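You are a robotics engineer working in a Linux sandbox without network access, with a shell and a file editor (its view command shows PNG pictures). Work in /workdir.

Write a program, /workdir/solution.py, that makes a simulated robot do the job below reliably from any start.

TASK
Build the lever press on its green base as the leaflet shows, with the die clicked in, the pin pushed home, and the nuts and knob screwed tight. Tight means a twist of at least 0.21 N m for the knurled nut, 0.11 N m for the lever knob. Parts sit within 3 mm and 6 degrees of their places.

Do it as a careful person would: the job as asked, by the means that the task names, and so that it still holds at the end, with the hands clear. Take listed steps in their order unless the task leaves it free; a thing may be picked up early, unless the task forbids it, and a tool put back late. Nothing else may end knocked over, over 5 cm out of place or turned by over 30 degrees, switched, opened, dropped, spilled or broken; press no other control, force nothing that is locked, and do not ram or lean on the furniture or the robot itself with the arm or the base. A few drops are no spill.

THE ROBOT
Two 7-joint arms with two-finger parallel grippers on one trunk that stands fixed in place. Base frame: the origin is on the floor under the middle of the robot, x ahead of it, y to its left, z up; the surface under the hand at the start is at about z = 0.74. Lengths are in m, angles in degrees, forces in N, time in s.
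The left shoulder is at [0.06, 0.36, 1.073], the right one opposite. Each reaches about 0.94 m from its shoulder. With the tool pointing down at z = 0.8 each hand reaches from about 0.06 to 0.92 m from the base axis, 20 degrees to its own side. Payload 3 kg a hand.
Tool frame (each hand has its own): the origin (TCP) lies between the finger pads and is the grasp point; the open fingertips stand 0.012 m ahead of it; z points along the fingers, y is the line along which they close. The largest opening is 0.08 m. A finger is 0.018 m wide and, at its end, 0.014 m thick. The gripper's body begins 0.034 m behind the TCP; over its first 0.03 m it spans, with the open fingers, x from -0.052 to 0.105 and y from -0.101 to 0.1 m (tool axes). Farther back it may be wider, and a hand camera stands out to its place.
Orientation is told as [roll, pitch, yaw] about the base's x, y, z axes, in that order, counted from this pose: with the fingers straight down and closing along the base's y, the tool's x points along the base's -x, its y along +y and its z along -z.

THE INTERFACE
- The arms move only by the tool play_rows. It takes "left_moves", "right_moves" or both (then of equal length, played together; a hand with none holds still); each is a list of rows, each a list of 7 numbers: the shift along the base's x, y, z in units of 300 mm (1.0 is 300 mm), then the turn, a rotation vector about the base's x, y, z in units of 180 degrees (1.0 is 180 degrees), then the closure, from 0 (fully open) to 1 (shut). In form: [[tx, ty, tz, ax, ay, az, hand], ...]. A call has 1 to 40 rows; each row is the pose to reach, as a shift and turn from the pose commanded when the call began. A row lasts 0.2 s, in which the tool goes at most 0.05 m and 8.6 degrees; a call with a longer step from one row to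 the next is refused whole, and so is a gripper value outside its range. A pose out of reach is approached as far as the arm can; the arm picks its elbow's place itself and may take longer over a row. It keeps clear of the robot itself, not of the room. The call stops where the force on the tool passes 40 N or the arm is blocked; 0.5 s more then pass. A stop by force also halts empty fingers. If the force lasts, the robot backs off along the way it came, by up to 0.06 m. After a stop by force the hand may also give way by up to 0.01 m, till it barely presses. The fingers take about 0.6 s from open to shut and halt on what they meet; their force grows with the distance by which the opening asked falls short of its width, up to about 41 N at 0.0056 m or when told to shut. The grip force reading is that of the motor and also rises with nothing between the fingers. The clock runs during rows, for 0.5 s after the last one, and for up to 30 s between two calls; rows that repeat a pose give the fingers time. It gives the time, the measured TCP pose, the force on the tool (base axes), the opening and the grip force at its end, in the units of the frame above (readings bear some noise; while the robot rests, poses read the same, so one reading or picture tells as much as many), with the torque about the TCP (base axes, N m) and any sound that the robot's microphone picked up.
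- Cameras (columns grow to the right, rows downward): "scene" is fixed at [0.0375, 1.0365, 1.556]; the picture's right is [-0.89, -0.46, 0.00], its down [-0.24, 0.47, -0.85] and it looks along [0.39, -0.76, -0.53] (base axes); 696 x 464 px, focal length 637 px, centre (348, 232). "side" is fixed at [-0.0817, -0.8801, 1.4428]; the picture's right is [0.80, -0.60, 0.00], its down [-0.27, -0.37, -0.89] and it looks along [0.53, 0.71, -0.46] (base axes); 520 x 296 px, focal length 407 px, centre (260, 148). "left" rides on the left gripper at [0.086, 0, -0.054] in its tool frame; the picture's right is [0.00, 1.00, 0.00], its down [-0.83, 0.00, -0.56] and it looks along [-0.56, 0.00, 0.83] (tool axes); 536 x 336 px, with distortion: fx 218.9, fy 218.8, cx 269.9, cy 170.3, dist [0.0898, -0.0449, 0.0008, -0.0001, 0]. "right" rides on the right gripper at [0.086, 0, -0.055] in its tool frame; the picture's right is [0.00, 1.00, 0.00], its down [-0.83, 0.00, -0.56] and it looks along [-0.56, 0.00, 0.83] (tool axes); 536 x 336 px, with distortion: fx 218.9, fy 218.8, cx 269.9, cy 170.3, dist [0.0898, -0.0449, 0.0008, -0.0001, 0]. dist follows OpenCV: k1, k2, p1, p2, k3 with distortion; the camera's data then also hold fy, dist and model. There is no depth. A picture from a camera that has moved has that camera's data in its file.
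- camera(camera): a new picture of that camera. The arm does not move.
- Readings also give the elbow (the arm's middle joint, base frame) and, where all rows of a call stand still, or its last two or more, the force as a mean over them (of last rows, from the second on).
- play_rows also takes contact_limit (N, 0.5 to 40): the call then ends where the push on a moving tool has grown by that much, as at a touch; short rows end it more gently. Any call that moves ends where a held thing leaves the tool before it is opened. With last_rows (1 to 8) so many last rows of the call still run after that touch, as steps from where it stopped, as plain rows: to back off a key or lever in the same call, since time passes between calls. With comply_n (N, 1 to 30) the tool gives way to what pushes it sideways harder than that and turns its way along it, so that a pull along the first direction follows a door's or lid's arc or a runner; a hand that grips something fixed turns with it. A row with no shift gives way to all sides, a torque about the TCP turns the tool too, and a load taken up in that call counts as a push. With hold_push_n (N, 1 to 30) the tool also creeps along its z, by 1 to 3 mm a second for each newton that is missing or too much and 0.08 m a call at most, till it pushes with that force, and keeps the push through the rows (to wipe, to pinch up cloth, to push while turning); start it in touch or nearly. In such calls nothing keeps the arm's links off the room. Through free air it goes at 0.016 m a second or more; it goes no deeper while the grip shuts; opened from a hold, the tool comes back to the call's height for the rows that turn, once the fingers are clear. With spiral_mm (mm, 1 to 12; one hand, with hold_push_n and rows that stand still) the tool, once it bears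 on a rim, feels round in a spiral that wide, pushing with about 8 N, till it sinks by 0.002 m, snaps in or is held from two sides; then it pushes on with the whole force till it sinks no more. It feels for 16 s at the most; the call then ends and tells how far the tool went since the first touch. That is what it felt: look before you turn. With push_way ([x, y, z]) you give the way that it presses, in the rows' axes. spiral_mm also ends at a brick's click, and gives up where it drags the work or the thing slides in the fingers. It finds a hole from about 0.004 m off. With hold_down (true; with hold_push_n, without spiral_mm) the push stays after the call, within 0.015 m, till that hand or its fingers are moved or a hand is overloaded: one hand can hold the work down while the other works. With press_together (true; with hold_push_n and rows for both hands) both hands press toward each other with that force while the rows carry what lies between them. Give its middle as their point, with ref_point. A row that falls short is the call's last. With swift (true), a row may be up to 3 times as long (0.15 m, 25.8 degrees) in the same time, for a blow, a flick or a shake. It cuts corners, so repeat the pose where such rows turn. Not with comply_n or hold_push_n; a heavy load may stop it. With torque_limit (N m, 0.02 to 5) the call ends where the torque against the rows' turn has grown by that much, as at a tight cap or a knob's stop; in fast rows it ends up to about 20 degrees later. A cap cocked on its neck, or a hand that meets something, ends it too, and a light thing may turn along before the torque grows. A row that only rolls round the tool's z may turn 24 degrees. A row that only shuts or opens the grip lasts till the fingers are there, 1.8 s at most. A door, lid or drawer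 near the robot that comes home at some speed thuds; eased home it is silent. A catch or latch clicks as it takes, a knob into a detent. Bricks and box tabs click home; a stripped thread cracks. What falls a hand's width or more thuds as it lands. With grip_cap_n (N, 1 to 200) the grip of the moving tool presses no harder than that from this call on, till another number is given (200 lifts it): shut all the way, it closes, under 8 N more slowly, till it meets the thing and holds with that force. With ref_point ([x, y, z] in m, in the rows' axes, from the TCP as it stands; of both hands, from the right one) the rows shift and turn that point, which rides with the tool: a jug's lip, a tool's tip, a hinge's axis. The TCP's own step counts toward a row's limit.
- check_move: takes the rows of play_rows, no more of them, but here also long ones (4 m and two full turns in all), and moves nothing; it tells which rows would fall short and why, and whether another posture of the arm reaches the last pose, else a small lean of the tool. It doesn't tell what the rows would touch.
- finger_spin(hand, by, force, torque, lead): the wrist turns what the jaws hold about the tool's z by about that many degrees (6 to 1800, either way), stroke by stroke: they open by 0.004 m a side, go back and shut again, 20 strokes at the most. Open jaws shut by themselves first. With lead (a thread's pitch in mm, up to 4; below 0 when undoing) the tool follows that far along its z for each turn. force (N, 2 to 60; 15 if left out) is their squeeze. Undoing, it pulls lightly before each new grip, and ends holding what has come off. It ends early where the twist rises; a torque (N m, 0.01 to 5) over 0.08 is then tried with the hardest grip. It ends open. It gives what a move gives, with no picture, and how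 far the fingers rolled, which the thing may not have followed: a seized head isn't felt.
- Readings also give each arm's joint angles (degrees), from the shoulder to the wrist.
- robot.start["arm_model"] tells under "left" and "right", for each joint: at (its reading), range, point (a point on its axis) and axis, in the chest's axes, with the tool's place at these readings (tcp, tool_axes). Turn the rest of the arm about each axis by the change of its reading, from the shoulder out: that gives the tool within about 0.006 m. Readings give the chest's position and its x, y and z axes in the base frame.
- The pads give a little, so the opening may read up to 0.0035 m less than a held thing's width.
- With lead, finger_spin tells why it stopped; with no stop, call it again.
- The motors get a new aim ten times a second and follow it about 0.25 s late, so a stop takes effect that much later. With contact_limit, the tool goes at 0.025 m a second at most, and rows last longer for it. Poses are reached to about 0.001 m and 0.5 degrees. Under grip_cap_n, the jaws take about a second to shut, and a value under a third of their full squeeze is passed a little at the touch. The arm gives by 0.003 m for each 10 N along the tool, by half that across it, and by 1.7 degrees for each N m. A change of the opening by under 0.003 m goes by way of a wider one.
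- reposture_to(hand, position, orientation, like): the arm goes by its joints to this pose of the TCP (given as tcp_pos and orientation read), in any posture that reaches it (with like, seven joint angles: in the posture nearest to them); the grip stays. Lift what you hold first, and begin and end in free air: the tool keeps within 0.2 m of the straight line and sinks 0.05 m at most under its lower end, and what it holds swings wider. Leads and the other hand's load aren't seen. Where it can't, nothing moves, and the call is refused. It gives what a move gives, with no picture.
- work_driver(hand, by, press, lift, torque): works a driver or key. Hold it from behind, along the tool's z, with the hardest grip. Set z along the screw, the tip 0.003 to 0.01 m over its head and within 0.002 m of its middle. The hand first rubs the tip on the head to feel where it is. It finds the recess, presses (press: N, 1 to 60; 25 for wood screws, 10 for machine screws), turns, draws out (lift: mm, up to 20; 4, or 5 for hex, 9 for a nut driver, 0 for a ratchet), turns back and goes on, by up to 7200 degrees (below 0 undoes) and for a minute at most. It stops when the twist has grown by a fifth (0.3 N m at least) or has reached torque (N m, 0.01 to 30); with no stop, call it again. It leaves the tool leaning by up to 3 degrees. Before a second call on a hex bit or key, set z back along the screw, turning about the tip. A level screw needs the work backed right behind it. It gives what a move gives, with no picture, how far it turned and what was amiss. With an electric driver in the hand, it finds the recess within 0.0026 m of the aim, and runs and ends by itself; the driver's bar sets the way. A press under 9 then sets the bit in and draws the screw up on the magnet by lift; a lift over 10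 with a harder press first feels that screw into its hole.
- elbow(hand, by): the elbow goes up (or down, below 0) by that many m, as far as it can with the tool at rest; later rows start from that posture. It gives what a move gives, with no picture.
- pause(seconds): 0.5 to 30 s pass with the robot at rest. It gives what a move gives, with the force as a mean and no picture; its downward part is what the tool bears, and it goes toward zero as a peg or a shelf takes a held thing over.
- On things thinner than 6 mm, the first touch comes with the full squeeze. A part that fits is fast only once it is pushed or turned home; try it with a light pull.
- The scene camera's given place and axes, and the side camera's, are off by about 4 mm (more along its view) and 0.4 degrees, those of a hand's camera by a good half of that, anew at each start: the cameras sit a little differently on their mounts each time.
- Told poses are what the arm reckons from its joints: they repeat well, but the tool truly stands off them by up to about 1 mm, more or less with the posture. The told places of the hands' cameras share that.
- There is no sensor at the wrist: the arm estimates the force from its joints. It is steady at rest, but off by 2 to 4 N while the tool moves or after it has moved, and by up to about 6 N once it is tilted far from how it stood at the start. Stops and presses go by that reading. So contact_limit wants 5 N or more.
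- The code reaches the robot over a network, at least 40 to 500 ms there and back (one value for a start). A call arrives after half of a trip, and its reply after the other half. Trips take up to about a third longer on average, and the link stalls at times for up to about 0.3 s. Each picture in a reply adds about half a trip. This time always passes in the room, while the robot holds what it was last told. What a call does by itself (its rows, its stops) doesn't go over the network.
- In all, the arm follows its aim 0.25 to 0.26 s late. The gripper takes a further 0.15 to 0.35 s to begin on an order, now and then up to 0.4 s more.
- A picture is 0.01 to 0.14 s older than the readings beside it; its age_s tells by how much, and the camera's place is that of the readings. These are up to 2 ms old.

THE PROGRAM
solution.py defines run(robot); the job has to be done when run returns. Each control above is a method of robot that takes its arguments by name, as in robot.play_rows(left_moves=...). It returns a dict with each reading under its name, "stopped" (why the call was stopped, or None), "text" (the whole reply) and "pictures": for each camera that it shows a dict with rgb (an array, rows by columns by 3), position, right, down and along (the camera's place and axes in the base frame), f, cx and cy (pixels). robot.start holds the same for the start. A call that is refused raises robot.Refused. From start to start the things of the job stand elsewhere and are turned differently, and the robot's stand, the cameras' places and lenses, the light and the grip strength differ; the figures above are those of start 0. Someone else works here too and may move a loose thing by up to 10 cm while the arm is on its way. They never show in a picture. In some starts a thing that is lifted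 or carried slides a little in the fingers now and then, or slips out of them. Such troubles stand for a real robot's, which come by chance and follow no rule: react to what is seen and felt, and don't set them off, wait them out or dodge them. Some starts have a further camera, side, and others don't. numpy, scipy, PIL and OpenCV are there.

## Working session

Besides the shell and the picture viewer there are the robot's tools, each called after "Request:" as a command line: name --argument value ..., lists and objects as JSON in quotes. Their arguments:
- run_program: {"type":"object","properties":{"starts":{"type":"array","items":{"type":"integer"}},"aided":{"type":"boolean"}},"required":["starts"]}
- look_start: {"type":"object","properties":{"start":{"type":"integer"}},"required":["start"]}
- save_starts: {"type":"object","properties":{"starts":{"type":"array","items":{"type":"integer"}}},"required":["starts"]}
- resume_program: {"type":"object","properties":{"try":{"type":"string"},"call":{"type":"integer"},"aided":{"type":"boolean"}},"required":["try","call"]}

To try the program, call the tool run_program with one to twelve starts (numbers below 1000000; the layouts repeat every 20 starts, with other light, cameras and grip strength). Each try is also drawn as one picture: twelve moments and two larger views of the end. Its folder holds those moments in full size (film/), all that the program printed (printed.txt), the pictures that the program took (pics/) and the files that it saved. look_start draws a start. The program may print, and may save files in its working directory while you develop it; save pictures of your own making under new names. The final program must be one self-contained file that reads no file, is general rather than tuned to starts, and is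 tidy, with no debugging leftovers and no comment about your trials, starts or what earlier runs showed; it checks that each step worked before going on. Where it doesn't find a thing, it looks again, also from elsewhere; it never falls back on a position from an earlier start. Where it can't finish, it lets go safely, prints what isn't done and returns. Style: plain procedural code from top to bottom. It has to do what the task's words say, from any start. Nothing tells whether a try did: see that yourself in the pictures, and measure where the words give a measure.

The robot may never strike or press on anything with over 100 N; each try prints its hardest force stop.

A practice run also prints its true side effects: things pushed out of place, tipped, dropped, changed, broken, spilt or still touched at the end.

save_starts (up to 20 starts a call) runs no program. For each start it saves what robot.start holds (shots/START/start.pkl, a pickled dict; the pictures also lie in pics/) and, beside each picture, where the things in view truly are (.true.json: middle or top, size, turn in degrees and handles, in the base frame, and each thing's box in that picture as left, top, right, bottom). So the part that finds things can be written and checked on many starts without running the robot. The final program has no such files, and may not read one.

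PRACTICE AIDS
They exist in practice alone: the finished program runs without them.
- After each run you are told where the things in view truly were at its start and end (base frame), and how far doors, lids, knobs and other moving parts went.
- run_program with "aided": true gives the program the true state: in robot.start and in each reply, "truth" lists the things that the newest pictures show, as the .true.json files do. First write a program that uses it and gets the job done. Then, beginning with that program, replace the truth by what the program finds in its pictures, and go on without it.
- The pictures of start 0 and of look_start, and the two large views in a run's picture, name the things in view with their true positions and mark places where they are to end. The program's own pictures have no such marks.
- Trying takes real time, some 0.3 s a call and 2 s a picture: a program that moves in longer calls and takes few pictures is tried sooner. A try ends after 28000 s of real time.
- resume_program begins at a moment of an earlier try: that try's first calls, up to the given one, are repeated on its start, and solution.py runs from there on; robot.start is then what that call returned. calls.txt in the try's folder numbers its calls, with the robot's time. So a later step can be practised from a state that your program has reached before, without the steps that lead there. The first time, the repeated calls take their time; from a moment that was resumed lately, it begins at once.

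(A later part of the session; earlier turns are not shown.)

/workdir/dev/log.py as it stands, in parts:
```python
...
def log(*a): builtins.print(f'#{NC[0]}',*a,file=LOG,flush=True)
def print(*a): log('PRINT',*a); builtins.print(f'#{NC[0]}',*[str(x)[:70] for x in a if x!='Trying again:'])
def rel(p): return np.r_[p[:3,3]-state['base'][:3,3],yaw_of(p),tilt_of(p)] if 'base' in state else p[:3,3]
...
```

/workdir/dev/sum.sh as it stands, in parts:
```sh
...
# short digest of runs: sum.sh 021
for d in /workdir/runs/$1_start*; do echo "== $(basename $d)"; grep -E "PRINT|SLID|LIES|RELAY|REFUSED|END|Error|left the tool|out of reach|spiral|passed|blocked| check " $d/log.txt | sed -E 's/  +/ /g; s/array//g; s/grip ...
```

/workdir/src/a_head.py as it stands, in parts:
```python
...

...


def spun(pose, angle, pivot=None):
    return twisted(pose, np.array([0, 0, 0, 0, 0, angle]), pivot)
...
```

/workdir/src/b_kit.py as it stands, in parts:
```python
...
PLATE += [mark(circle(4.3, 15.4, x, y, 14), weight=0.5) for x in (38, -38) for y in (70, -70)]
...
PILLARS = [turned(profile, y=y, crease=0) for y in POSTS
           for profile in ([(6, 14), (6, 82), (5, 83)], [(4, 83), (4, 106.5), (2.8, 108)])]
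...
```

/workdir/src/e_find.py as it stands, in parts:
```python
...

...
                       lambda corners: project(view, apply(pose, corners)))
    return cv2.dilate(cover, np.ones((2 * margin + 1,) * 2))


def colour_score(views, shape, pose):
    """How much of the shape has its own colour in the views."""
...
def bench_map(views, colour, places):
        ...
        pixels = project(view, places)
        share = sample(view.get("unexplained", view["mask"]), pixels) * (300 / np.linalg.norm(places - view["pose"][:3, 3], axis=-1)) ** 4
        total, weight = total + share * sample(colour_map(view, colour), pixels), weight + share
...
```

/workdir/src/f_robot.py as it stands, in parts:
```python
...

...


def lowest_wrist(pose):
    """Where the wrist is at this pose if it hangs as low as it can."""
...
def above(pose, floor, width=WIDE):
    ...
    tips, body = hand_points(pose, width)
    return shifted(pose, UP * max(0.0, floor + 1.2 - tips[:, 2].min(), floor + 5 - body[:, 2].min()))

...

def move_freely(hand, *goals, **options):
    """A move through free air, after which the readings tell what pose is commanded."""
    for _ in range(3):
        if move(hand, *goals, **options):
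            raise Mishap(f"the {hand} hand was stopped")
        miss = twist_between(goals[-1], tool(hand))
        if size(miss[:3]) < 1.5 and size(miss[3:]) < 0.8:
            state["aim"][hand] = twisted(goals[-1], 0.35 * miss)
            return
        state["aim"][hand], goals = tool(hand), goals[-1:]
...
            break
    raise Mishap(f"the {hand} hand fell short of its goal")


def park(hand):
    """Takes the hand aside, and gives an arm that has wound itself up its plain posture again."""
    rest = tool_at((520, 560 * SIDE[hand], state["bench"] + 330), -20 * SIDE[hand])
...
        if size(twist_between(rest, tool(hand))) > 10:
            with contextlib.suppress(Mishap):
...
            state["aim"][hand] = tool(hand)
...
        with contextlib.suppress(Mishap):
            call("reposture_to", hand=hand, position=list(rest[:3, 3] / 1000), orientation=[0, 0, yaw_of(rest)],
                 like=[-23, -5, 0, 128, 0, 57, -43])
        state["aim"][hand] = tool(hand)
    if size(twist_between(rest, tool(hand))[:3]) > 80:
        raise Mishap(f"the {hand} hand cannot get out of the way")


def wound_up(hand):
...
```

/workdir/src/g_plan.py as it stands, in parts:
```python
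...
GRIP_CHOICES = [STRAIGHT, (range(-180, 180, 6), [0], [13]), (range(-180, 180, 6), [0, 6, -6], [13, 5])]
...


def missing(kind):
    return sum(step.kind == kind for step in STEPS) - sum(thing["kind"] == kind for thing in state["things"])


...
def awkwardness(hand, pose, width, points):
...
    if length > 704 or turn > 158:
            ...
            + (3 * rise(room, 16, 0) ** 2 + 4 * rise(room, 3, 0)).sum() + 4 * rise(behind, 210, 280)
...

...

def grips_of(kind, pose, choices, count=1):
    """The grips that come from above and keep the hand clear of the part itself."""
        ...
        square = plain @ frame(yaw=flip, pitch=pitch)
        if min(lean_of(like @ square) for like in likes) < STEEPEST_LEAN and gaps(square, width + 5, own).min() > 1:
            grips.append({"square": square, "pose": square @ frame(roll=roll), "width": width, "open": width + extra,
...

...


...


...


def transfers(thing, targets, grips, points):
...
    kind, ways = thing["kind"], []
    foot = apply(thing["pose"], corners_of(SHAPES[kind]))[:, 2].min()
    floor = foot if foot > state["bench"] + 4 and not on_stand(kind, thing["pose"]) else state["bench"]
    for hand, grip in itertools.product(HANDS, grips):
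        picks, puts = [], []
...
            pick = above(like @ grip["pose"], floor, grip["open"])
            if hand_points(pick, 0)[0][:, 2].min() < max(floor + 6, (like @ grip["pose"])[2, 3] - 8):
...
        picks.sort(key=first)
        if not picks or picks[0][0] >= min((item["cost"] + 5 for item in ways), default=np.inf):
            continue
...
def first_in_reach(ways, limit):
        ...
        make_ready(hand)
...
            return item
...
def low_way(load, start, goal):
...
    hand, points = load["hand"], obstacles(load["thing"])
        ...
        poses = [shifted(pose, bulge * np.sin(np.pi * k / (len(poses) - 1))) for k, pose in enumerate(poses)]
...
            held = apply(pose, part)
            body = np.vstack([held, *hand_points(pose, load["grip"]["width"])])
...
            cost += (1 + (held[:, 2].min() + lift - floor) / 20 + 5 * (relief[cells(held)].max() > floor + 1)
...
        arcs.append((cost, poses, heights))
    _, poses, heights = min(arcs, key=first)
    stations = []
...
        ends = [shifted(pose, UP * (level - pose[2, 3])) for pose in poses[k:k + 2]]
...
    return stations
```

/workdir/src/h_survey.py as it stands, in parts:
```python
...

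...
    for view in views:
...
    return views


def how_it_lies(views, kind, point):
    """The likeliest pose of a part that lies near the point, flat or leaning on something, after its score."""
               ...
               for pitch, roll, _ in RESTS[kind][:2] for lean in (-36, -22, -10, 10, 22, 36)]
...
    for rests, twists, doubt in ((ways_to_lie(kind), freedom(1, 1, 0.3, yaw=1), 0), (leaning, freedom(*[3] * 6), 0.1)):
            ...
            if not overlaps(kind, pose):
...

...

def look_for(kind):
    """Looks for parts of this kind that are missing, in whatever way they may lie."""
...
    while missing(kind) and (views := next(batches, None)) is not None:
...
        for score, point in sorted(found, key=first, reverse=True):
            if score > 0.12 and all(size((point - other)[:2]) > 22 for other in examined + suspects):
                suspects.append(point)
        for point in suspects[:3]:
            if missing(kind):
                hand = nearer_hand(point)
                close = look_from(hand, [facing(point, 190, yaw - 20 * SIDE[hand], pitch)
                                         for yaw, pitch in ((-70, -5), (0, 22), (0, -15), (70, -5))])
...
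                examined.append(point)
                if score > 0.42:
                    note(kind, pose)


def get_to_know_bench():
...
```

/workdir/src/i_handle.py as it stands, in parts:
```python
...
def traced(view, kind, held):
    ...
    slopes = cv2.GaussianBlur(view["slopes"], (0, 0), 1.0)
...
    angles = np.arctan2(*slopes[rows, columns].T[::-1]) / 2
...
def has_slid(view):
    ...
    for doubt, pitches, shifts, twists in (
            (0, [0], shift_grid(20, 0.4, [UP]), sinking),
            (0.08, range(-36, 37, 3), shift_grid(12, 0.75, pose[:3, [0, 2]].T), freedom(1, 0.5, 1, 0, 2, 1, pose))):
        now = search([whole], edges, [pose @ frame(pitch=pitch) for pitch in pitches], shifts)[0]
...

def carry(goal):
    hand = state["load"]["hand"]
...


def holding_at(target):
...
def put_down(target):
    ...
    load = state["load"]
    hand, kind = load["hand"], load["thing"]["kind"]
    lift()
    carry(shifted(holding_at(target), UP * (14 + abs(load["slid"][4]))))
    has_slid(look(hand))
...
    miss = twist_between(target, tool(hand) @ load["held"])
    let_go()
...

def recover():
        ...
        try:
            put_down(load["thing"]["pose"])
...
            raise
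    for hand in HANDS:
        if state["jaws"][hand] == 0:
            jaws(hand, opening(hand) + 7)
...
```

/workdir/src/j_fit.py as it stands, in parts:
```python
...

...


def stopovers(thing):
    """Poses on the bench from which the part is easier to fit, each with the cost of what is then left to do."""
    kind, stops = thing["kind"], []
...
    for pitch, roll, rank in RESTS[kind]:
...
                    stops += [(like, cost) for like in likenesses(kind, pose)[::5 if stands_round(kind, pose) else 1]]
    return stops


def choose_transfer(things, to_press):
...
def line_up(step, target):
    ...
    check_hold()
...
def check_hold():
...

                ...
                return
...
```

```bash
cd /workdir && cat > dev/ed.py <<'E'
def sub(f,a,b):
    f='/workdir/src/'+f if '/' not in f else f
    s=open(f).read(); assert s.count(a)==1,(f,s.count(a),a); open(f,'w').write(s.replace(a,b))
def func(f,name,new):
    import re
    f='/workdir/src/'+f; s=open(f).read()
    m=re.search(r'^def '+name+r'\(.*?(?=^\S|\Z)',s[0:],re.S|re.M)
    i=m.start(); m2=re.search(r'^\S',s[i+1:][s[i+1:].index('\n'):],re.M)
    j=len(s) if not m2 else i+1+s[i+1:].index('\n')+m2.start()
    open(f,'w').write(s[:i]+(new.strip('\n')+'\n\n\n' if new.strip() else '')+s[j:])
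E
grep -c UPRIGHT_PUNCH src/b_kit.py src/e_find.py; python - <<'E'
exec(open('/workdir/dev/ed.py').read())
# ---- robot
sub('f_robot.py','floor + 0.7 - tips','floor + 1.2 - tips')
sub('f_robot.py','''def lowest_wrist(pose):''','''def wrist_bend(hand, pose):
    """By how much the hand points further down than the forearm. Near 0 the wrist is apt to flip over."""
    wrist, length = apply(pose, (0, 0, -207)) - SHOULDER[hand], stretch(hand, pose)
    forearm = np.arctan2(wrist[2], size(wrist[:2]) - 88) - np.arccos(min((length + 47520 / length) / 786, 1))
    return np.degrees(forearm - np.arctan2(pose[:2, 2] @ wrist[:2] / size(wrist[:2]), -pose[2, 2])) + 78


def lowest_wrist(pose):''')
func('f_robot.py','move_freely','''
def move_freely(hand, *goals, **options):
    """A move through free air, after which the readings tell what pose is commanded."""
    for _ in range(3):
        if move(hand, *goals, **options):
            raise Mishap(f"the {hand} hand was stopped")
        miss = twist_between(goals[-1], tool(hand))
        if size(miss[:3]) < 1.5 and size(miss[3:]) < 0.8:
            state["aim"][hand] = twisted(goals[-1], 0.35 * miss)
            return
        state["aim"][hand], goals = tool(hand), goals[-1:]
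        if size(miss) > 20:
            break
    raise Mishap(f"the {hand} hand fell short of its goal")
''')
func('f_robot.py','park','''
def park(hand):
    """Takes the hand aside, and gives an arm that has wound itself up its plain posture again."""
    rest = tool_at((520, 560 * SIDE[hand], state["bench"] + 330), -20 * SIDE[hand])
    for height in (192, 330):
        if size(twist_between(rest, tool(hand))) > 10:
            with contextlib.suppress(Mishap):
                move(hand, above(state["aim"][hand], state["bench"] + height), rest)
            state["aim"][hand] = tool(hand)
    if wound_up(hand) and tool(hand)[2, 3] > state["bench"] + 220:
        with contextlib.suppress(Mishap):
            call("reposture_to", hand=hand, position=list(rest[:3, 3] / 1000), orientation=[0, 0, yaw_of(rest)],
                 like=[-23, -5, 0, 128, 0, 57, -43])
        state["aim"][hand] = tool(hand)
    if size(twist_between(rest, tool(hand))[:3]) > 80:
        raise Mishap(f"the {hand} hand cannot get out of the way")
''')
# ---- plan
sub('g_plan.py','''

def missing(kind):''','''STEEPEST_LEAN = 51


def missing(kind):''')
sub('g_plan.py','''    length, turn, lean = stretch(hand, pose), abs(wrist_turn(hand, pose)), 180 - tilt_of(pose)''','''    length, turn, lean = stretch(hand, pose), abs(wrist_turn(hand, pose)), lean_of(pose)''')
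sub('g_plan.py','''            + min(lean, 18) / 8 + lean / 30)''','''            + min(lean, 18) / 8 + lean / 30 + 6 * rise(wrist_bend(hand, pose), 12, -12))''')
sub('a_head.py','''def spun(pose''','''def lean_of(tool_pose):
    return 180 - tilt_of(tool_pose)


def spun(pose''')
sub('g_plan.py','''        if max(tilt_of(like @ square) for like in likes) > 112 and gaps''','''        if min(lean_of(like @ square) for like in likes) < STEEPEST_LEAN and gaps''')
func('g_plan.py','transfers','''
def fall_from(pose, grip):
    """How far over this pose the part has to be let go, for the hand to stay clear of the bench."""
    put = pose @ grip["square"]
    return above(put, state["bench"], grip["width"] + 6)[2, 3] - put[2, 3]


def rocking_into(kind, target, grip):
    """The pose nearest the bench in which the part can be let go so that it settles as in the target."""
    corners, axis = corners_of(SHAPES[kind]), (target @ grip["square"])[:3, 1]
    outer = apply(target, corners) - middle_of(SHAPES[kind], target)
    feet = outer[outer[:, 2] < outer[:, 2].min() + 0.6] @ np.cross(axis, UP)
    safe = 0.55 * np.degrees(np.arctan2(max(0, min(feet.max(), -feet.min())), -outer[:, 2].min()))
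    poses = [twisted(target, np.r_[0, 0, 0, axis * lean]) for lean in (0, 12, -12, 18, -18) if abs(lean) <= safe]
    poses = [shifted(pose, UP * (apply(target, corners)[:, 2].min() - apply(pose, corners)[:, 2].min())) for pose in poses]
    return min(poses, key=lambda pose: round(fall_from(pose, grip) / 3))


def shunning(pose):
    return sum(6 * rise(size(twist_between(pose, tried)), 30, 10) for tried in state["shunned"])


def transfers(thing, targets, grips, points):
    """The ways to bring a part to one of the targets, the easiest first.
    A target is a pose and the cost of what is left to do from there, which is 0 on the press."""
    kind, ways = thing["kind"], []
    foot = apply(thing["pose"], corners_of(SHAPES[kind]))[:, 2].min()
    floor = foot if foot > state["bench"] + 4 and not on_stand(kind, thing["pose"]) else state["bench"]
    for hand, grip in itertools.product(HANDS, grips):
        picks, puts = [], []
        upward = [(target, cost) for target, cost in targets if lean_of(target @ grip["square"]) < STEEPEST_LEAN]
        for like in likenesses(kind, thing["pose"]) if upward else []:
            pick = above(like @ grip["pose"], floor, grip["open"])
            if hand_points(pick, 0)[0][:, 2].min() < max(floor + 6, (like @ grip["pose"])[2, 3] - 8):
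                picks.append((awkwardness(hand, pick, grip["open"], points) + shunning(pick) + grip["cost"], like, pick))
        picks.sort(key=first)
        if not picks or picks[0][0] >= min((item["cost"] + 5 for item in ways), default=np.inf):
            continue
        for target, cost in upward:
            if cost and fall_from(target, grip) > 3:
                target = rocking_into(kind, target, grip)
            if (fall := fall_from(target, grip)) < (40 if cost else 1):
                put = shifted(target @ grip["square"], UP * fall)
                puts.append((awkwardness(hand, put, grip["width"] + 6, points) + shunning(put) + fall / 5 + cost, target, put))
        for (pick_cost, like, pick), (put_cost, target, put) in itertools.product(picks[:19:6], sorted(puts, key=first)[:5:4]):
            ways.append({"cost": pick_cost + put_cost, "thing": thing, "hand": hand, "grip": grip, "like": like,
                         "floor": floor, "pick": pick, "target": target, "put": put})
    return sorted((item for item in ways if item["cost"] < np.inf), key=lambda item: item["cost"])
''')
sub('g_plan.py','''        if reachable(hand, backed_off(pick, 100), pick, shifted(pick, UP * 60), shifted(put, UP * 60), put):''',
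'''        if reachable(hand, backed_off(pick, 100), pick, shifted(pick, UP * 60), shifted(put, UP * 60), put, raised(put)):''')
s=open('/workdir/src/g_plan.py').read()
i=s.index('        heights, cost = [], 50 * (inset'); j=s.index('    _, poses, heights = min(arcs, key=first)')
s=s[:i]+'''        heights, cost = [start[2, 3]], 50 * (inset(np.array(poses)[:, :2, 3]) < 5).sum()
        for pose in poses[1:]:
            held = apply(pose, part)
            body = np.vstack([held, *hand_points(pose, load["grip"]["width"])])
            lift = max((relief[cells(body)] + 12 - body[:, 2]).max(), heights[-1] - pose[2, 3])
            pose = shifted(pose, UP * lift)
            heights.append(pose[2, 3])
            cost += (1 + (held[:, 2].min() + lift - floor) / 20 + 5 * (relief[cells(held)].max() > floor + 1)
                     + 30 * (stretch(hand, pose) > 698) + 10 * rise(stretch(hand, pose), 330, 200)
                     + 10 * rise(wrist_bend(hand, pose), 12, -5))
        heights[-1] = max(heights[-1], goal[2, 3])
        arcs.append((cost, poses, heights))
    _, poses, heights = min(arcs, key=first)
    stations = []
    for k, level in enumerate(heights[1:]):
        ends = [shifted(pose, UP * (level - pose[2, 3])) for pose in poses[k:k + 2]]
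        stations += ends[1:] if stations and level - stations[-1][2, 3] < 4 else ends
    return stations


'''
open('/workdir/src/g_plan.py','w').write(s)
sub('g_plan.py','''"""Stations that keep the held part low and over bare bench, so that a fall does it little harm."""''',
'''"""Stations up to over the goal that keep the held part low and over bare bench, and never sink."""''')
# ---- survey
sub('e_find.py','''        share = sample(view["mask"], pixels) *''','''        share = sample(view.get("unexplained", view["mask"]), pixels) *''')
sub('e_find.py','''def colour_score(''','''def cover_of(view, shape, pose, margin):
    """1 on the pixels that the shape covers."""
    cover = silhouette(view["mask"].shape, [dict(piece, colour=True) for piece in shape],
                       lambda corners: project(view, apply(pose, corners)))
    return cv2.dilate(cover, np.ones((2 * margin + 1,) * 2))


def colour_score(''')
func('i_handle.py','cover_of','')
sub('i_handle.py','''    rows, columns = np.nonzero(np.linalg.norm(slopes, axis=2) * view["mask"] * cover_of(view, kind, held, 2) > 0.45)''',
'''    cover = cover_of(view, SHAPES[kind], view["tool"] @ held, 2)
    rows, columns = np.nonzero(np.linalg.norm(slopes, axis=2) * view["mask"] * cover > 0.45)''')
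sub('j_fit.py','cover_of(view, step.kind, load["held"], 3)','cover_of(view, SHAPES[step.kind], view["tool"] @ load["held"], 3)')
sub('h_survey.py','''def how_it_lies(''','''def without_known_things(views):
    """The views, with the things that are accounted for marked so that they catch no attention."""
    known = [(PILLARS + LABEL if shape is SHAPES["base"] else shape, pose) for shape, pose in scenery()[:len(state["things"])]]
    for view in views:
        covers = [cover_of(view, shape, pose, 1) for shape, pose in known if apply(inv(view["pose"]), pose[:3, 3])[2] > 110]
        view["unexplained"] = view["mask"] * (sum(covers) == 0)
    return views


def how_it_lies(''')
sub('b_kit.py','''PILLARS = [''','''LABEL = [box((-42.6, -29.3), (-35.2, 35.2), (14, 14.7))]
PILLARS = [''')
sub('h_survey.py','''    results = [(0.0, None)]''','''    results = [(0.0, 0.0, None)]''')
sub('h_survey.py','''                results.append((score * rise(colour_score(views, seen, pose), -0.3, 0.4) - doubt, pose))
    return max(results, key=first)''','''                score = score * rise(colour_score(views, seen, pose), -0.3, 0.4) - doubt
                blank_side_up = kind == "die" and tilt_of(pose) > 135
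                results.append((score - 0.16 * blank_side_up, score, pose))
    return max(results, key=first)[1:]''')
func('h_survey.py','look_for','''
def look_for(kind):
    """Looks for parts of this kind that are missing, in whatever way they may lie."""
    near, examined = state["last seen"].pop(kind, None), []
    batches = ever_wider_views(near)
    while missing(kind) and (views := next(batches, None)) is not None:
        found, suspects = [], []
        for rest in ways_to_lie(kind):
            for score, pose in find_on_bench(without_known_things(views), kind, rest, 10 if kind in ROUND else 4):
                far = 0 if near is None else rise(size((pose[:3, 3] - near)[:2]), 130, 400)
                found.append((score / (1 + far + 1.5 * overlaps(kind, pose)), middle_of(SHAPES[kind], pose)))
        for score, point in sorted(found, key=first, reverse=True):
            if score > 0.12 and all(size((point - other)[:2]) > 22 for other in examined + suspects):
                suspects.append(point)
        for point in suspects[:3]:
            if missing(kind):
                hand = nearer_hand(point)
                close = look_from(hand, [facing(point, 190, yaw - 20 * SIDE[hand], pitch)
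                                         for yaw, pitch in ((-70, -5), (0, 22), (0, -15), (70, -5))])
                score, pose = how_it_lies(without_known_things(close), kind, point)
                examined.append(point)
                if score > 0.42:
                    note(kind, pose)
''')
# ---- handle
sub('i_handle.py','shift_grid(14, 0.4, [UP])','shift_grid(20, 0.4, [UP])')
sub('i_handle.py','(0.04, range(-36','(0.08, range(-36')
func('i_handle.py','carry','''
def carry(goal):
    hand = state["load"]["hand"]
    move_freely(hand, *low_way(state["load"], state["aim"][hand], goal), step=28)
    if size(twist_between(goal, state["aim"][hand])) > 3:
        move_freely(hand, goal, contact_limit=15)
''')
sub('i_handle.py','''    move(hand, shifted(holding_at(target), -UP), step=1.2, contact_limit=6)
    miss = twist_between(target, tool(hand) @ load["held"])
    let_go()
    if size(miss[:3]) < 4 and size(miss[3:]) < 4:
        note(load["thing"]["kind"], target)''','''    move(hand, above(shifted(holding_at(target), -UP), state["bench"], load["grip"]["width"] + 6), step=1.2, contact_limit=6)
    miss = twist_between(target, tool(hand) @ load["held"])
    let_go()
    if size(miss[:3]) < 4 and size(miss[3:]) < 4 and rank_of(kind, target) == 0:
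        note(kind, target)''')
sub('i_handle.py','''    hand = load["hand"]
    lift()
    carry(shifted(holding_at''','''    hand, kind = load["hand"], load["thing"]["kind"]
    lift()
    carry(shifted(holding_at''')
sub('i_handle.py','''        put_down(load["thing"]["pose"])
''','''        try:
            put_down(load["thing"]["pose"])
        except Mishap:
            park(load["hand"])
            raise
''')
# ---- fit
func('j_fit.py','stopovers','''
def cost_onward(kind, pose, points):
    """What it costs to go on from a pose on the bench: to the press, or else to a better way to lie."""
    rank, targets = rank_of(kind, pose), next_use(kind)[1][::3 if kind in ROUND else 1]
    if rank and kind in THREADS:
        targets = []
    for (pitch, roll, lower), yaw in itertools.product(RESTS[kind], range(0, 360, 45)):
        if lower < rank and (kind, lower) != ("punch", 0):
            targets.append((frame(*pose[:2, 3], state["bench"], yaw) @ resting(kind, pitch, roll), 4 + 15 * lower))
    grips = grips_of(kind, pose, GRIP_CHOICES[1], 4) if rank else grips_of(kind, pose, STRAIGHT)
    return min((item["cost"] for item in transfers({"kind": kind, "pose": pose}, targets, grips, points)), default=np.inf)


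def stopovers(thing):
    """Poses on the bench from which the part is easier to fit, each with the cost of what is then left to do."""
    kind, stops = thing["kind"], []
    points, near = with_parts(obstacles(thing), next_use(kind)[0]), apply(state["base"], (-120, 0, 0))
    for pitch, roll, rank in RESTS[kind]:
        if rank <= rank_of(kind, thing["pose"]) and (kind, rank) != ("punch", 0):
            for pose in bench_poses(kind, resting(kind, pitch, roll), points, near, 4 if rank else 10):
                if (cost := cost_onward(kind, pose, points) + 2 + 3 * rank) < np.inf:
                    stops += [(like, cost) for like in likenesses(kind, pose)[::5 if stands_round(kind, pose) else 1]]
    return stops
''')
sub('j_fit.py','max(abs(slid[4]) / 5, abs(slid[0]) / 3)','max(abs(slid[4]) / 5, abs(slid[0]) / 3, abs(slid[2]) / 8)')
func('j_fit.py','slide_in','''
def slide_in(step, target):
    """Moves the held part to the target, feeling round for the opening where it meets a rim."""
    load, direction = state["load"], inward(step)
    hand, slack = load["hand"], 4 if step.kind in FASTENED else 2.2
    start, across = state["aim"][hand], [axis for axis in state["base"][:3, :3].T if abs(axis @ direction) < 0.5]
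    for aside in sorted(shift_grid(3, 1.5, across), key=size):
        goal = shifted(target, aside) @ inv(load["held"])
        if aside.any():
            back = shifted(state["aim"][hand], -direction * 3)
            move(hand, back, shifted(goal, direction * ((back - goal)[:3, 3] @ direction)), contact_limit=12)
        for limit in (6, 8, 10):
            move(hand, goal, step=1.5, contact_limit=limit)
            if (goal - tool(hand))[:3, 3] @ direction < slack:
                return
        has_slid(look(hand))
    move(hand, start, contact_limit=20)
    raise Mishap(f"the {step.kind} did not go in")
''')
sub('j_fit.py','for _ in range(12):\n        try:','for _ in range(18):\n        try:')
sub('j_fit.py','''                    put_down(plan["target"])
                    continue''','''                    put_down(plan["target"])
                    state["shunned"].append(plan["pick"])
                    continue''')
E
cat dev/plansim.py; python dev/build.py dev/log.py && python -c "import solution"
```

```text
src/b_kit.py:1
src/e_find.py:1
exec(open('/workdir/dev/off.py').read())
import json
BASES={0:(645,90),3:(645,90),6:(645,90),18:(645,90),1:(595,40),2:(495,90),10:(495,90),4:(695,90),12:(695,90),19:(695,90),5:(645,-10),15:(645,-10),7:(495,-60),8:(645,140),9:(695,-10),11:(695,140),13:(595,140),16:(595,140),14:(495,-10),17:(495,40)}
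reachable=lambda *a: True
make_ready=lambda h: None
CAL=pickle.load(open('dev/cal.pkl','rb'))
def setup(n):
    B=frame(*BASES[n],740); state.update({'last seen':{}},base=B,bench=740.,things=[],stands=[],shunned=[],load=None); note('base',B,True)
    old=[f for f in glob.glob('runs/0*_start*/s*_die.pkl') if int(f.split('start')[1].split('/')[0])%20==n]
    if old:
        S=pickle.load(open(old[0],'rb')); state['leaflet']=S['leaflet']; state.update(base=S['base'],bench=S['bench'],things=[])
        for t in S['things']: note(t['kind'],t['pose'],t['fitted'])
    else:
        T={(t['name'],tuple(t['centre'])):t for f in glob.glob(f'shots/{n}/pics/*.true.json') for d in [json.load(open(f))] for t in (d if isinstance(d,list) else d['things'])}
        for t in T.values():
            k=t['name'].split()[-1]
            if k in GRIPS: note(k,truepose(t))
        r=[k for k in CAL if k[0].endswith(f'start{n}')]
        if r: state['leaflet']=find_leaflet([mkview(f,{k[1]:CAL[k][0] for k in r}) for f in glob.glob(r[0][0]+'/sur_*')+glob.glob(r[0][0]+'/base_*')],B)
        else: state['leaflet']=frame(max(np.vstack([points_of(*i) for i in scenery()])[:,0].max()+12,B[0,3]+109),B[1,3],740)
    state["worktop"] = np.vstack([apply(pose, corners_of(shape))[:, :2] for shape, pose in scenery()])
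def rel(p): return np.r_[p[:3,3]-state['base'][:3,3],yaw_of(p),180-tilt_of(p)].round().astype(int)
def simulate(step,verbose=False):
    out=[]
    for k in range(5):
        t=time.time()
        try: p=next_transfer(step)
        except Mishap as m: out.append('FAIL %s'%(state['last seen'][step.kind]-state['base'][:3,3]).round()); break
        th=p['thing']; lean=round(180-tilt_of(p['pick']))
        out.append('%s%s%.0f%s'%(p['hand'][0],'' if p['final'] else '>'+th['kind'],p['cost'],'/%d'%lean if lean else '')+(' %s %s %ds'%(rel(p['pick']),rel(p['put']),time.time()-t) if verbose or p['cost']>(21 if th['kind']=='pin' else 13) else ''))
        forget(th)
        if p['final']: break
        note(th['kind'],p['target'])
    note(step.kind,short_of_place(step,0),True)
    return step.kind+':'+','.join(out)
if __name__=='__main__':
  for n in map(int,sys.argv[1:]):
    setup(n); t=time.time()
    print(n,*[simulate(s) for s in STEPS if loose(s.kind)],'%ds'%(time.time()-t),flush=True)
1714 lines
```

```bash
cd /workdir && cat > dev/liesim.py <<'E'
src=open('/workdir/dev/plansim.py').read().split("if __name__")[0]; exec(src)
rng=np.random.default_rng(int(sys.argv[1]))
for kind in sys.argv[2:]:
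  for pitch,roll,rank in RESTS[kind][1:]:
    n=int(rng.integers(20)); setup(n)
    idx=[s.kind for s in STEPS].index(kind)
    for s in STEPS[:idx]:
        if loose(s.kind): forget(loose(s.kind)[0])
        note(s.kind,short_of_place(s,0),True)
    for t in loose(kind): forget(t)
    tree=KDTree(obstacles()[:,:2])
    while 1:
        pose=frame(*(state['base'][:2,3]+rng.uniform(-1,1,2)*(130,200)-(50,0)),state['bench'],rng.uniform(0,360))@resting(kind,pitch,roll)
        if tree.query(points_of(SHAPES[kind],pose)[:,:2])[0].min()>2: break
    note(kind,pose); out=[]
    for k in range(6):
        t=time.time(); p=choose_transfer(loose(kind),True)
        if not p: out.append('FAIL'); break
        fall=fall_from(p['target'],p['grip'])
        out.append('%s%.0f lean%d>%d fall%d r%d %ds'%(p['hand'][0],p['cost'],lean_of(p['pick'])+.5,lean_of(p['put'])+.5,fall,rank_of(kind,p['target']),time.time()-t))
        forget(p['thing'])
        if p['final']: out.append('OK'); break
        state['shunned'].append(p['pick']); T=p['target']
        if rank_of(kind,T)==3:
            ax=p['put'][:3,1]; T=next(q for q in (twisted(T,np.r_[0,0,0,ax*l]) for l in (18,-18,12,-12)) if any(max(like[2,:3]@frame(pitch=a,roll=b)[2,:3] for like in likenesses(kind,q)[:4])>.9995 for a,b,_ in RESTS[kind]))
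            T=shifted(T,UP*(state['bench']-apply(T,corners_of(SHAPES[kind]))[:,2].min()))
        note(kind,T)
    print(n,kind,(pitch,roll),rel(pose)[:2],' | '.join(out),flush=True)
E
(timeout 560 python dev/liesim.py 1 die seat spring buffer nut knob punch washer pin > /tmp/l1.txt 2>&1 &) ; timeout 560 python dev/liesim.py 2 bar lever bridge > /tmp/l2.txt 2>&1; cat /tmp/l1.txt /tmp/l2.txt
```

```text
9 die (90, 0) [  57 -139] r33 lean0>0 fall1 r1 3s | r18 lean48>24 fall0 r3 6s | l6 lean0>0 fall0 r0 0s | OK
10 die (180, 0) [-99 -31] l38 lean48>24 fall5 r3 20s | r18 lean42>30 fall4 r3 12s | r6 lean0>0 fall0 r0 0s | OK
5 seat (90, 0) [ -37 -185] l18 lean0>0 fall0 r1 9s | r11 lean42>48 fall0 r0 5s | OK
8 spring (90, 0) [ -74 -136] l19 lean0>12 fall1 r3 17s | l11 lean42>48 fall0 r0 5s | OK
0 buffer (90, 0) [76 92] l22 lean0>0 fall2 r1 7s | l15 lean48>24 fall0 r3 16s | l4 lean0>0 fall0 r0 0s | OK
15 nut (90, 0) [-116 -134] r21 lean0>0 fall0 r1 8s | r11 lean48>24 fall0 r3 4s | r1 lean0>0 fall0 r0 0s | OK
8 nut (180, 0) [-150   49] l39 lean48>42 fall36 r1 20s | r11 lean48>24 fall0 r3 4s | l1 lean0>0 fall0 r0 0s | OK
10 knob (90, 0) [-38 162] r32 lean6>0 fall0 r1 5s | l13 lean48>30 fall3 r3 11s | r1 lean0>0 fall0 r0 0s | OK
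14 punch (90, 0) [   1 -110] r23 lean42>48 fall0 r0 6s | OK
16 bar (0, 90) [-106  132] l13 lean42>30 fall0 r3 30s | l1 lean0>0 fall0 r0 0s | OK
5 bar (90, 0) [ -31 -133] FAIL
13 lever (90, 0) [-72  43] l21 lean48>30 fall0 r3 5s | l3 lean0>0 fall0 r0 0s | OK
13 lever (-3.2, 90) [-21 121] FAIL
1 lever (-3.2, -90) [-82   7] FAIL
13 lever (0, 180) [-154 -185] FAIL
11 bridge (-90, 0) [ -96 -110] l38 lean18>18 fall0 r1 6s | l12 lean42>36 fall0 r3 6s | l1 lean0>0 fall0 r0 0s | OK
9 bridge (-138.3, 0) [ -62 -191] r30 lean14>36 fall0 r1 4s | l11 lean48>30 fall0 r3 5s | r2 lean0>0 fall0 r0 0s | OK
9 bridge (90, 0) [  48 -188] r19 lean48>42 fall0 r0 7s | OK
18 bridge (60, 90) [-199  145] r24 lean0>30 fall0 r1 33s | r11 lean48>42 fall0 r0 5s | OK
16 bridge (60, -90) [ -28 -218] l22 lean30>0 fall0 r1 31s | r10 lean48>42 fall0 r0 5s | OK
```

```bash
cd /workdir && tail -3 /tmp/l1.txt; python - <<'E'
exec(open('/workdir/dev/ed.py').read())
sub('g_plan.py','''STEEPEST_LEAN = 51
''','')
sub('g_plan.py','''def grips_of(''','''def from_above(pose):
    """Whether the tool leans little enough for the forearm to stay well over the bench."""
    return lean_of(pose) < (69 if pose[2, 3] > state["bench"] + 85 else 51)


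def grips_of(''')
sub('g_plan.py','min(lean_of(like @ square) for like in likes) < STEEPEST_LEAN','any(from_above(like @ square) for like in likes)')
sub('g_plan.py','lean_of(target @ grip["square"]) < STEEPEST_LEAN','from_above(target @ grip["square"])')
E
sed -n 1,12p src/g_plan.py
(timeout 500 python dev/liesim.py 3 bar lever washer > /tmp/l1.txt 2>&1 &) ; timeout 500 python dev/liesim.py 2 bar lever pin pin > /tmp/l2.txt 2>&1; sleep 20; cat /tmp/l1.txt /tmp/l2.txt
```

```text
14 punch (90, 0) [   1 -110] r23 lean42>48 fall0 r0 6s | OK
10 washer (90, 0) [ -3 113] l18 lean48>24 fall6 r3 15s | r5 lean0>0 fall0 r0 0s | OK
11 pin (0, 90) [-125 -163] l42 lean30>30 fall8 r1 3s | l32 lean48>42 fall36 r0 4s | l14 lean0>12 fall0 r3 0s | OK
# ---------------------------------------------------------------- choosing hands, grips and ways

# The grips to choose from, the plainest first: pitches about the closing line, rolls across it, extra opening.
STRAIGHT = [0], [0], [13]
GRIP_CHOICES = [STRAIGHT, (range(-180, 180, 6), [0], [13]), (range(-180, 180, 6), [0, 6, -6], [13, 5])]


def missing(kind):
    return sum(step.kind == kind for step in STEPS) - sum(thing["kind"] == kind for thing in state["things"])


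def loose(kind):
16 bar (0, 90) [-115  114] l12 lean42>30 fall0 r3 53s | l1 lean0>0 fall0 r0 0s | OK
1 bar (90, 0) [-105 -207] r29 lean24>66 fall0 r1 51s | l11 lean42>30 fall0 r3 39s | l1 lean0>0 fall0 r0 0s | OK
18 lever (90, 0) [-104  166] l21 lean42>30 fall0 r3 11s | l3 lean0>0 fall0 r0 0s | OK
5 lever (-3.2, 90) [-59 119] r34 lean27>66 fall0 r1 18s | l16 lean42>30 fall0 r3 18s | r3 lean0>0 fall0 r0 0s | OK
5 lever (-3.2, -90) [ -91 -158] r42 lean3>9 fall0 r3 16s | r28 lean27>66 fall0 r1 18s | l16 lean42>30 fall0 r3 18s | r3 lean0>0 fall0 r0 0s | OK
16 bar (0, 90) [-106  132] l13 lean42>30 fall0 r3 55s | l1 lean0>0 fall0 r0 0s | OK
5 bar (90, 0) [ -31 -133] l35 lean25>66 fall0 r1 44s | l11 lean42>30 fall0 r3 43s | r1 lean0>0 fall0 r0 0s | OK
13 lever (90, 0) [-72  43] l18 lean60>18 fall0 r3 15s | l3 lean0>0 fall0 r0 0s | OK
13 lever (-3.2, 90) [-21 121] FAIL
1 lever (-3.2, -90) [-82   7] FAIL
13 lever (0, 180) [-154 -185] l29 lean24>66 fall0 r1 24s | r16 lean42>30 fall0 r3 18s | l4 lean0>0 fall0 r0 0s | OK
11 pin (0, 90) [ 49 129] l39 lean36>36 fall8 r1 2s | l32 lean48>42 fall36 r0 4s | l14 lean0>12 fall0 r3 0s | OK
9 pin (0, 90) [80 38] FAIL
```

```bash
cd /workdir && cat > dev/fumble.py <<'E'
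# ======== practice only: opens the hand during some carries, to rehearse picking fallen parts up
FUMBLED=set(); P_FUMBLE=dict.fromkeys(GRIPS,0.3)
_carry=carry
def carry(goal):
    load=state['load']; hand,kind=load['hand'],load['thing']['kind']
    rng=TR.setdefault('rng',np.random.default_rng(int(state['base'][0,3]*1e6)%100000))
    if kind not in FUMBLED and rng.random()<P_FUMBLE[kind]:
        FUMBLED.add(kind)
        poses=way(hand,[state['aim'][hand],*low_way(load,state['aim'][hand],goal)],28); poses+=poses[-1:]*3
        k=int(rng.integers(0,len(poses)-3)); a=max(k-10,0)
        for j in range(0,a,20): play(hand,poses[j:min(j+20,a)])
        rows=rows_of(hand,poses[a:k+4])
        for r in rows[-4:]: r[6]=1-(load['grip']['width']+8)/80
        call('play_rows',**{hand+'_moves':rows}); state['aim'][hand]=poses[k+3]
        log('FUMBLE',kind,rel(poses[k+2]))
        jaws(hand,0)
    _carry(goal)
E
sed -i 's/PRINT|SLID/PRINT|FUMBLE|SLID/' dev/sum.sh
sed -i "s/builtins.print(f'#{NC\[0\]}',\*\[str(x)\[:70\] for x in a if x!='Trying again:'\])/('Trying again:' in a or 'heard' in a[0]) or builtins.print(f'#{NC[0]}',*[str(x)[:70] for x in a])/" dev/log.py; grep -n "^def print" dev/log.py
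python dev/build.py dev/log.py dev/fumble.py && python -c "import solution"; (python dev/plansim.py 0 2 5 8 > /tmp/p1.txt 2>&1 &); python dev/plansim.py 9 12 14 17 > /tmp/p2.txt 2>&1; sleep 10; cat /tmp/p1.txt /tmp/p2.txt | cut -c1-420; rm -f log.txt
```

```text
8:def print(*a): log('PRINT',*a); ('Trying again:' in a or 'heard' in a[0]) or builtins.print(f'#{NC[0]}',*[str(x)[:70] for x in a])
1735 lines
0 die:l6 seat:l3 seat:l4 spring:l5 spring:l4 bar:l1 buffer:l4 buffer:r5 punch:l0 bridge:r2 washer:l6 washer:r6 nut:l1 nut:r1 lever:r3 pin:l13 knob:l0 12s
2 die:l8 seat:r3 seat:r3 spring:l5 spring:r5 bar:l1 buffer:l4 buffer:r5 punch:r1 bridge:l1 washer:l6 washer:r6 nut:l1 nut:l1 lever:r>pin16,r3 pin:r13 knob:l1 13s
5 die:l6 seat:r3 seat:l4 spring:l5 spring:r5 bar:l2 buffer:l4 buffer:r4 punch:l0 bridge:r3 washer:l6 washer:l7 nut:l1 nut:l5 lever:r>pin15,r10/6 pin:r13 knob:r0 14s
8 die:l7 seat:l3 seat:r3 spring:l6 spring:l6 bar:l>pin17,l1 buffer:l5 buffer:l6 punch:l0 bridge:l1 washer:l6 washer:r6 nut:l2 nut:r1 lever:r4 pin:l13 knob:l0 11s
9 die:l9 seat:r3 seat:r3 spring:l5 spring:r5 bar:l1 buffer:l4 buffer:l5 punch:l0 bridge:r3 washer:l6 washer:r6 nut:l0 nut:l2 lever:r>pin17,r5 pin:r14 knob:r0 13s
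12 die:l7 seat:l3 seat:l3 spring:l5 spring:l8/6 bar:l>bar7,l1 buffer:l4 buffer:l5 punch:l0 bridge:r>bridge7,l>pin20,l1 washer:l6 washer:r6 nut:l0 nut:l1 lever:r6 pin:l14 knob:r0 17s
14 die:r7 seat:l3 seat:r3 spring:l5 spring:l5 bar:r2 buffer:l4 buffer:l4 punch:l0 bridge:l>nut5,r1 washer:l6 washer:l7 nut:l1 nut:l1 lever:r5 pin:l13 knob:r0 15s
17 die:l6 seat:l3 seat:l5 spring:r5 spring:l5 bar:r1 buffer:l4 buffer:l10 punch:r1 bridge:r>nut7,l1 washer:l6 washer:l7 nut:l1 nut:r1 lever:r4 pin:l13 knob:r1 18s
```

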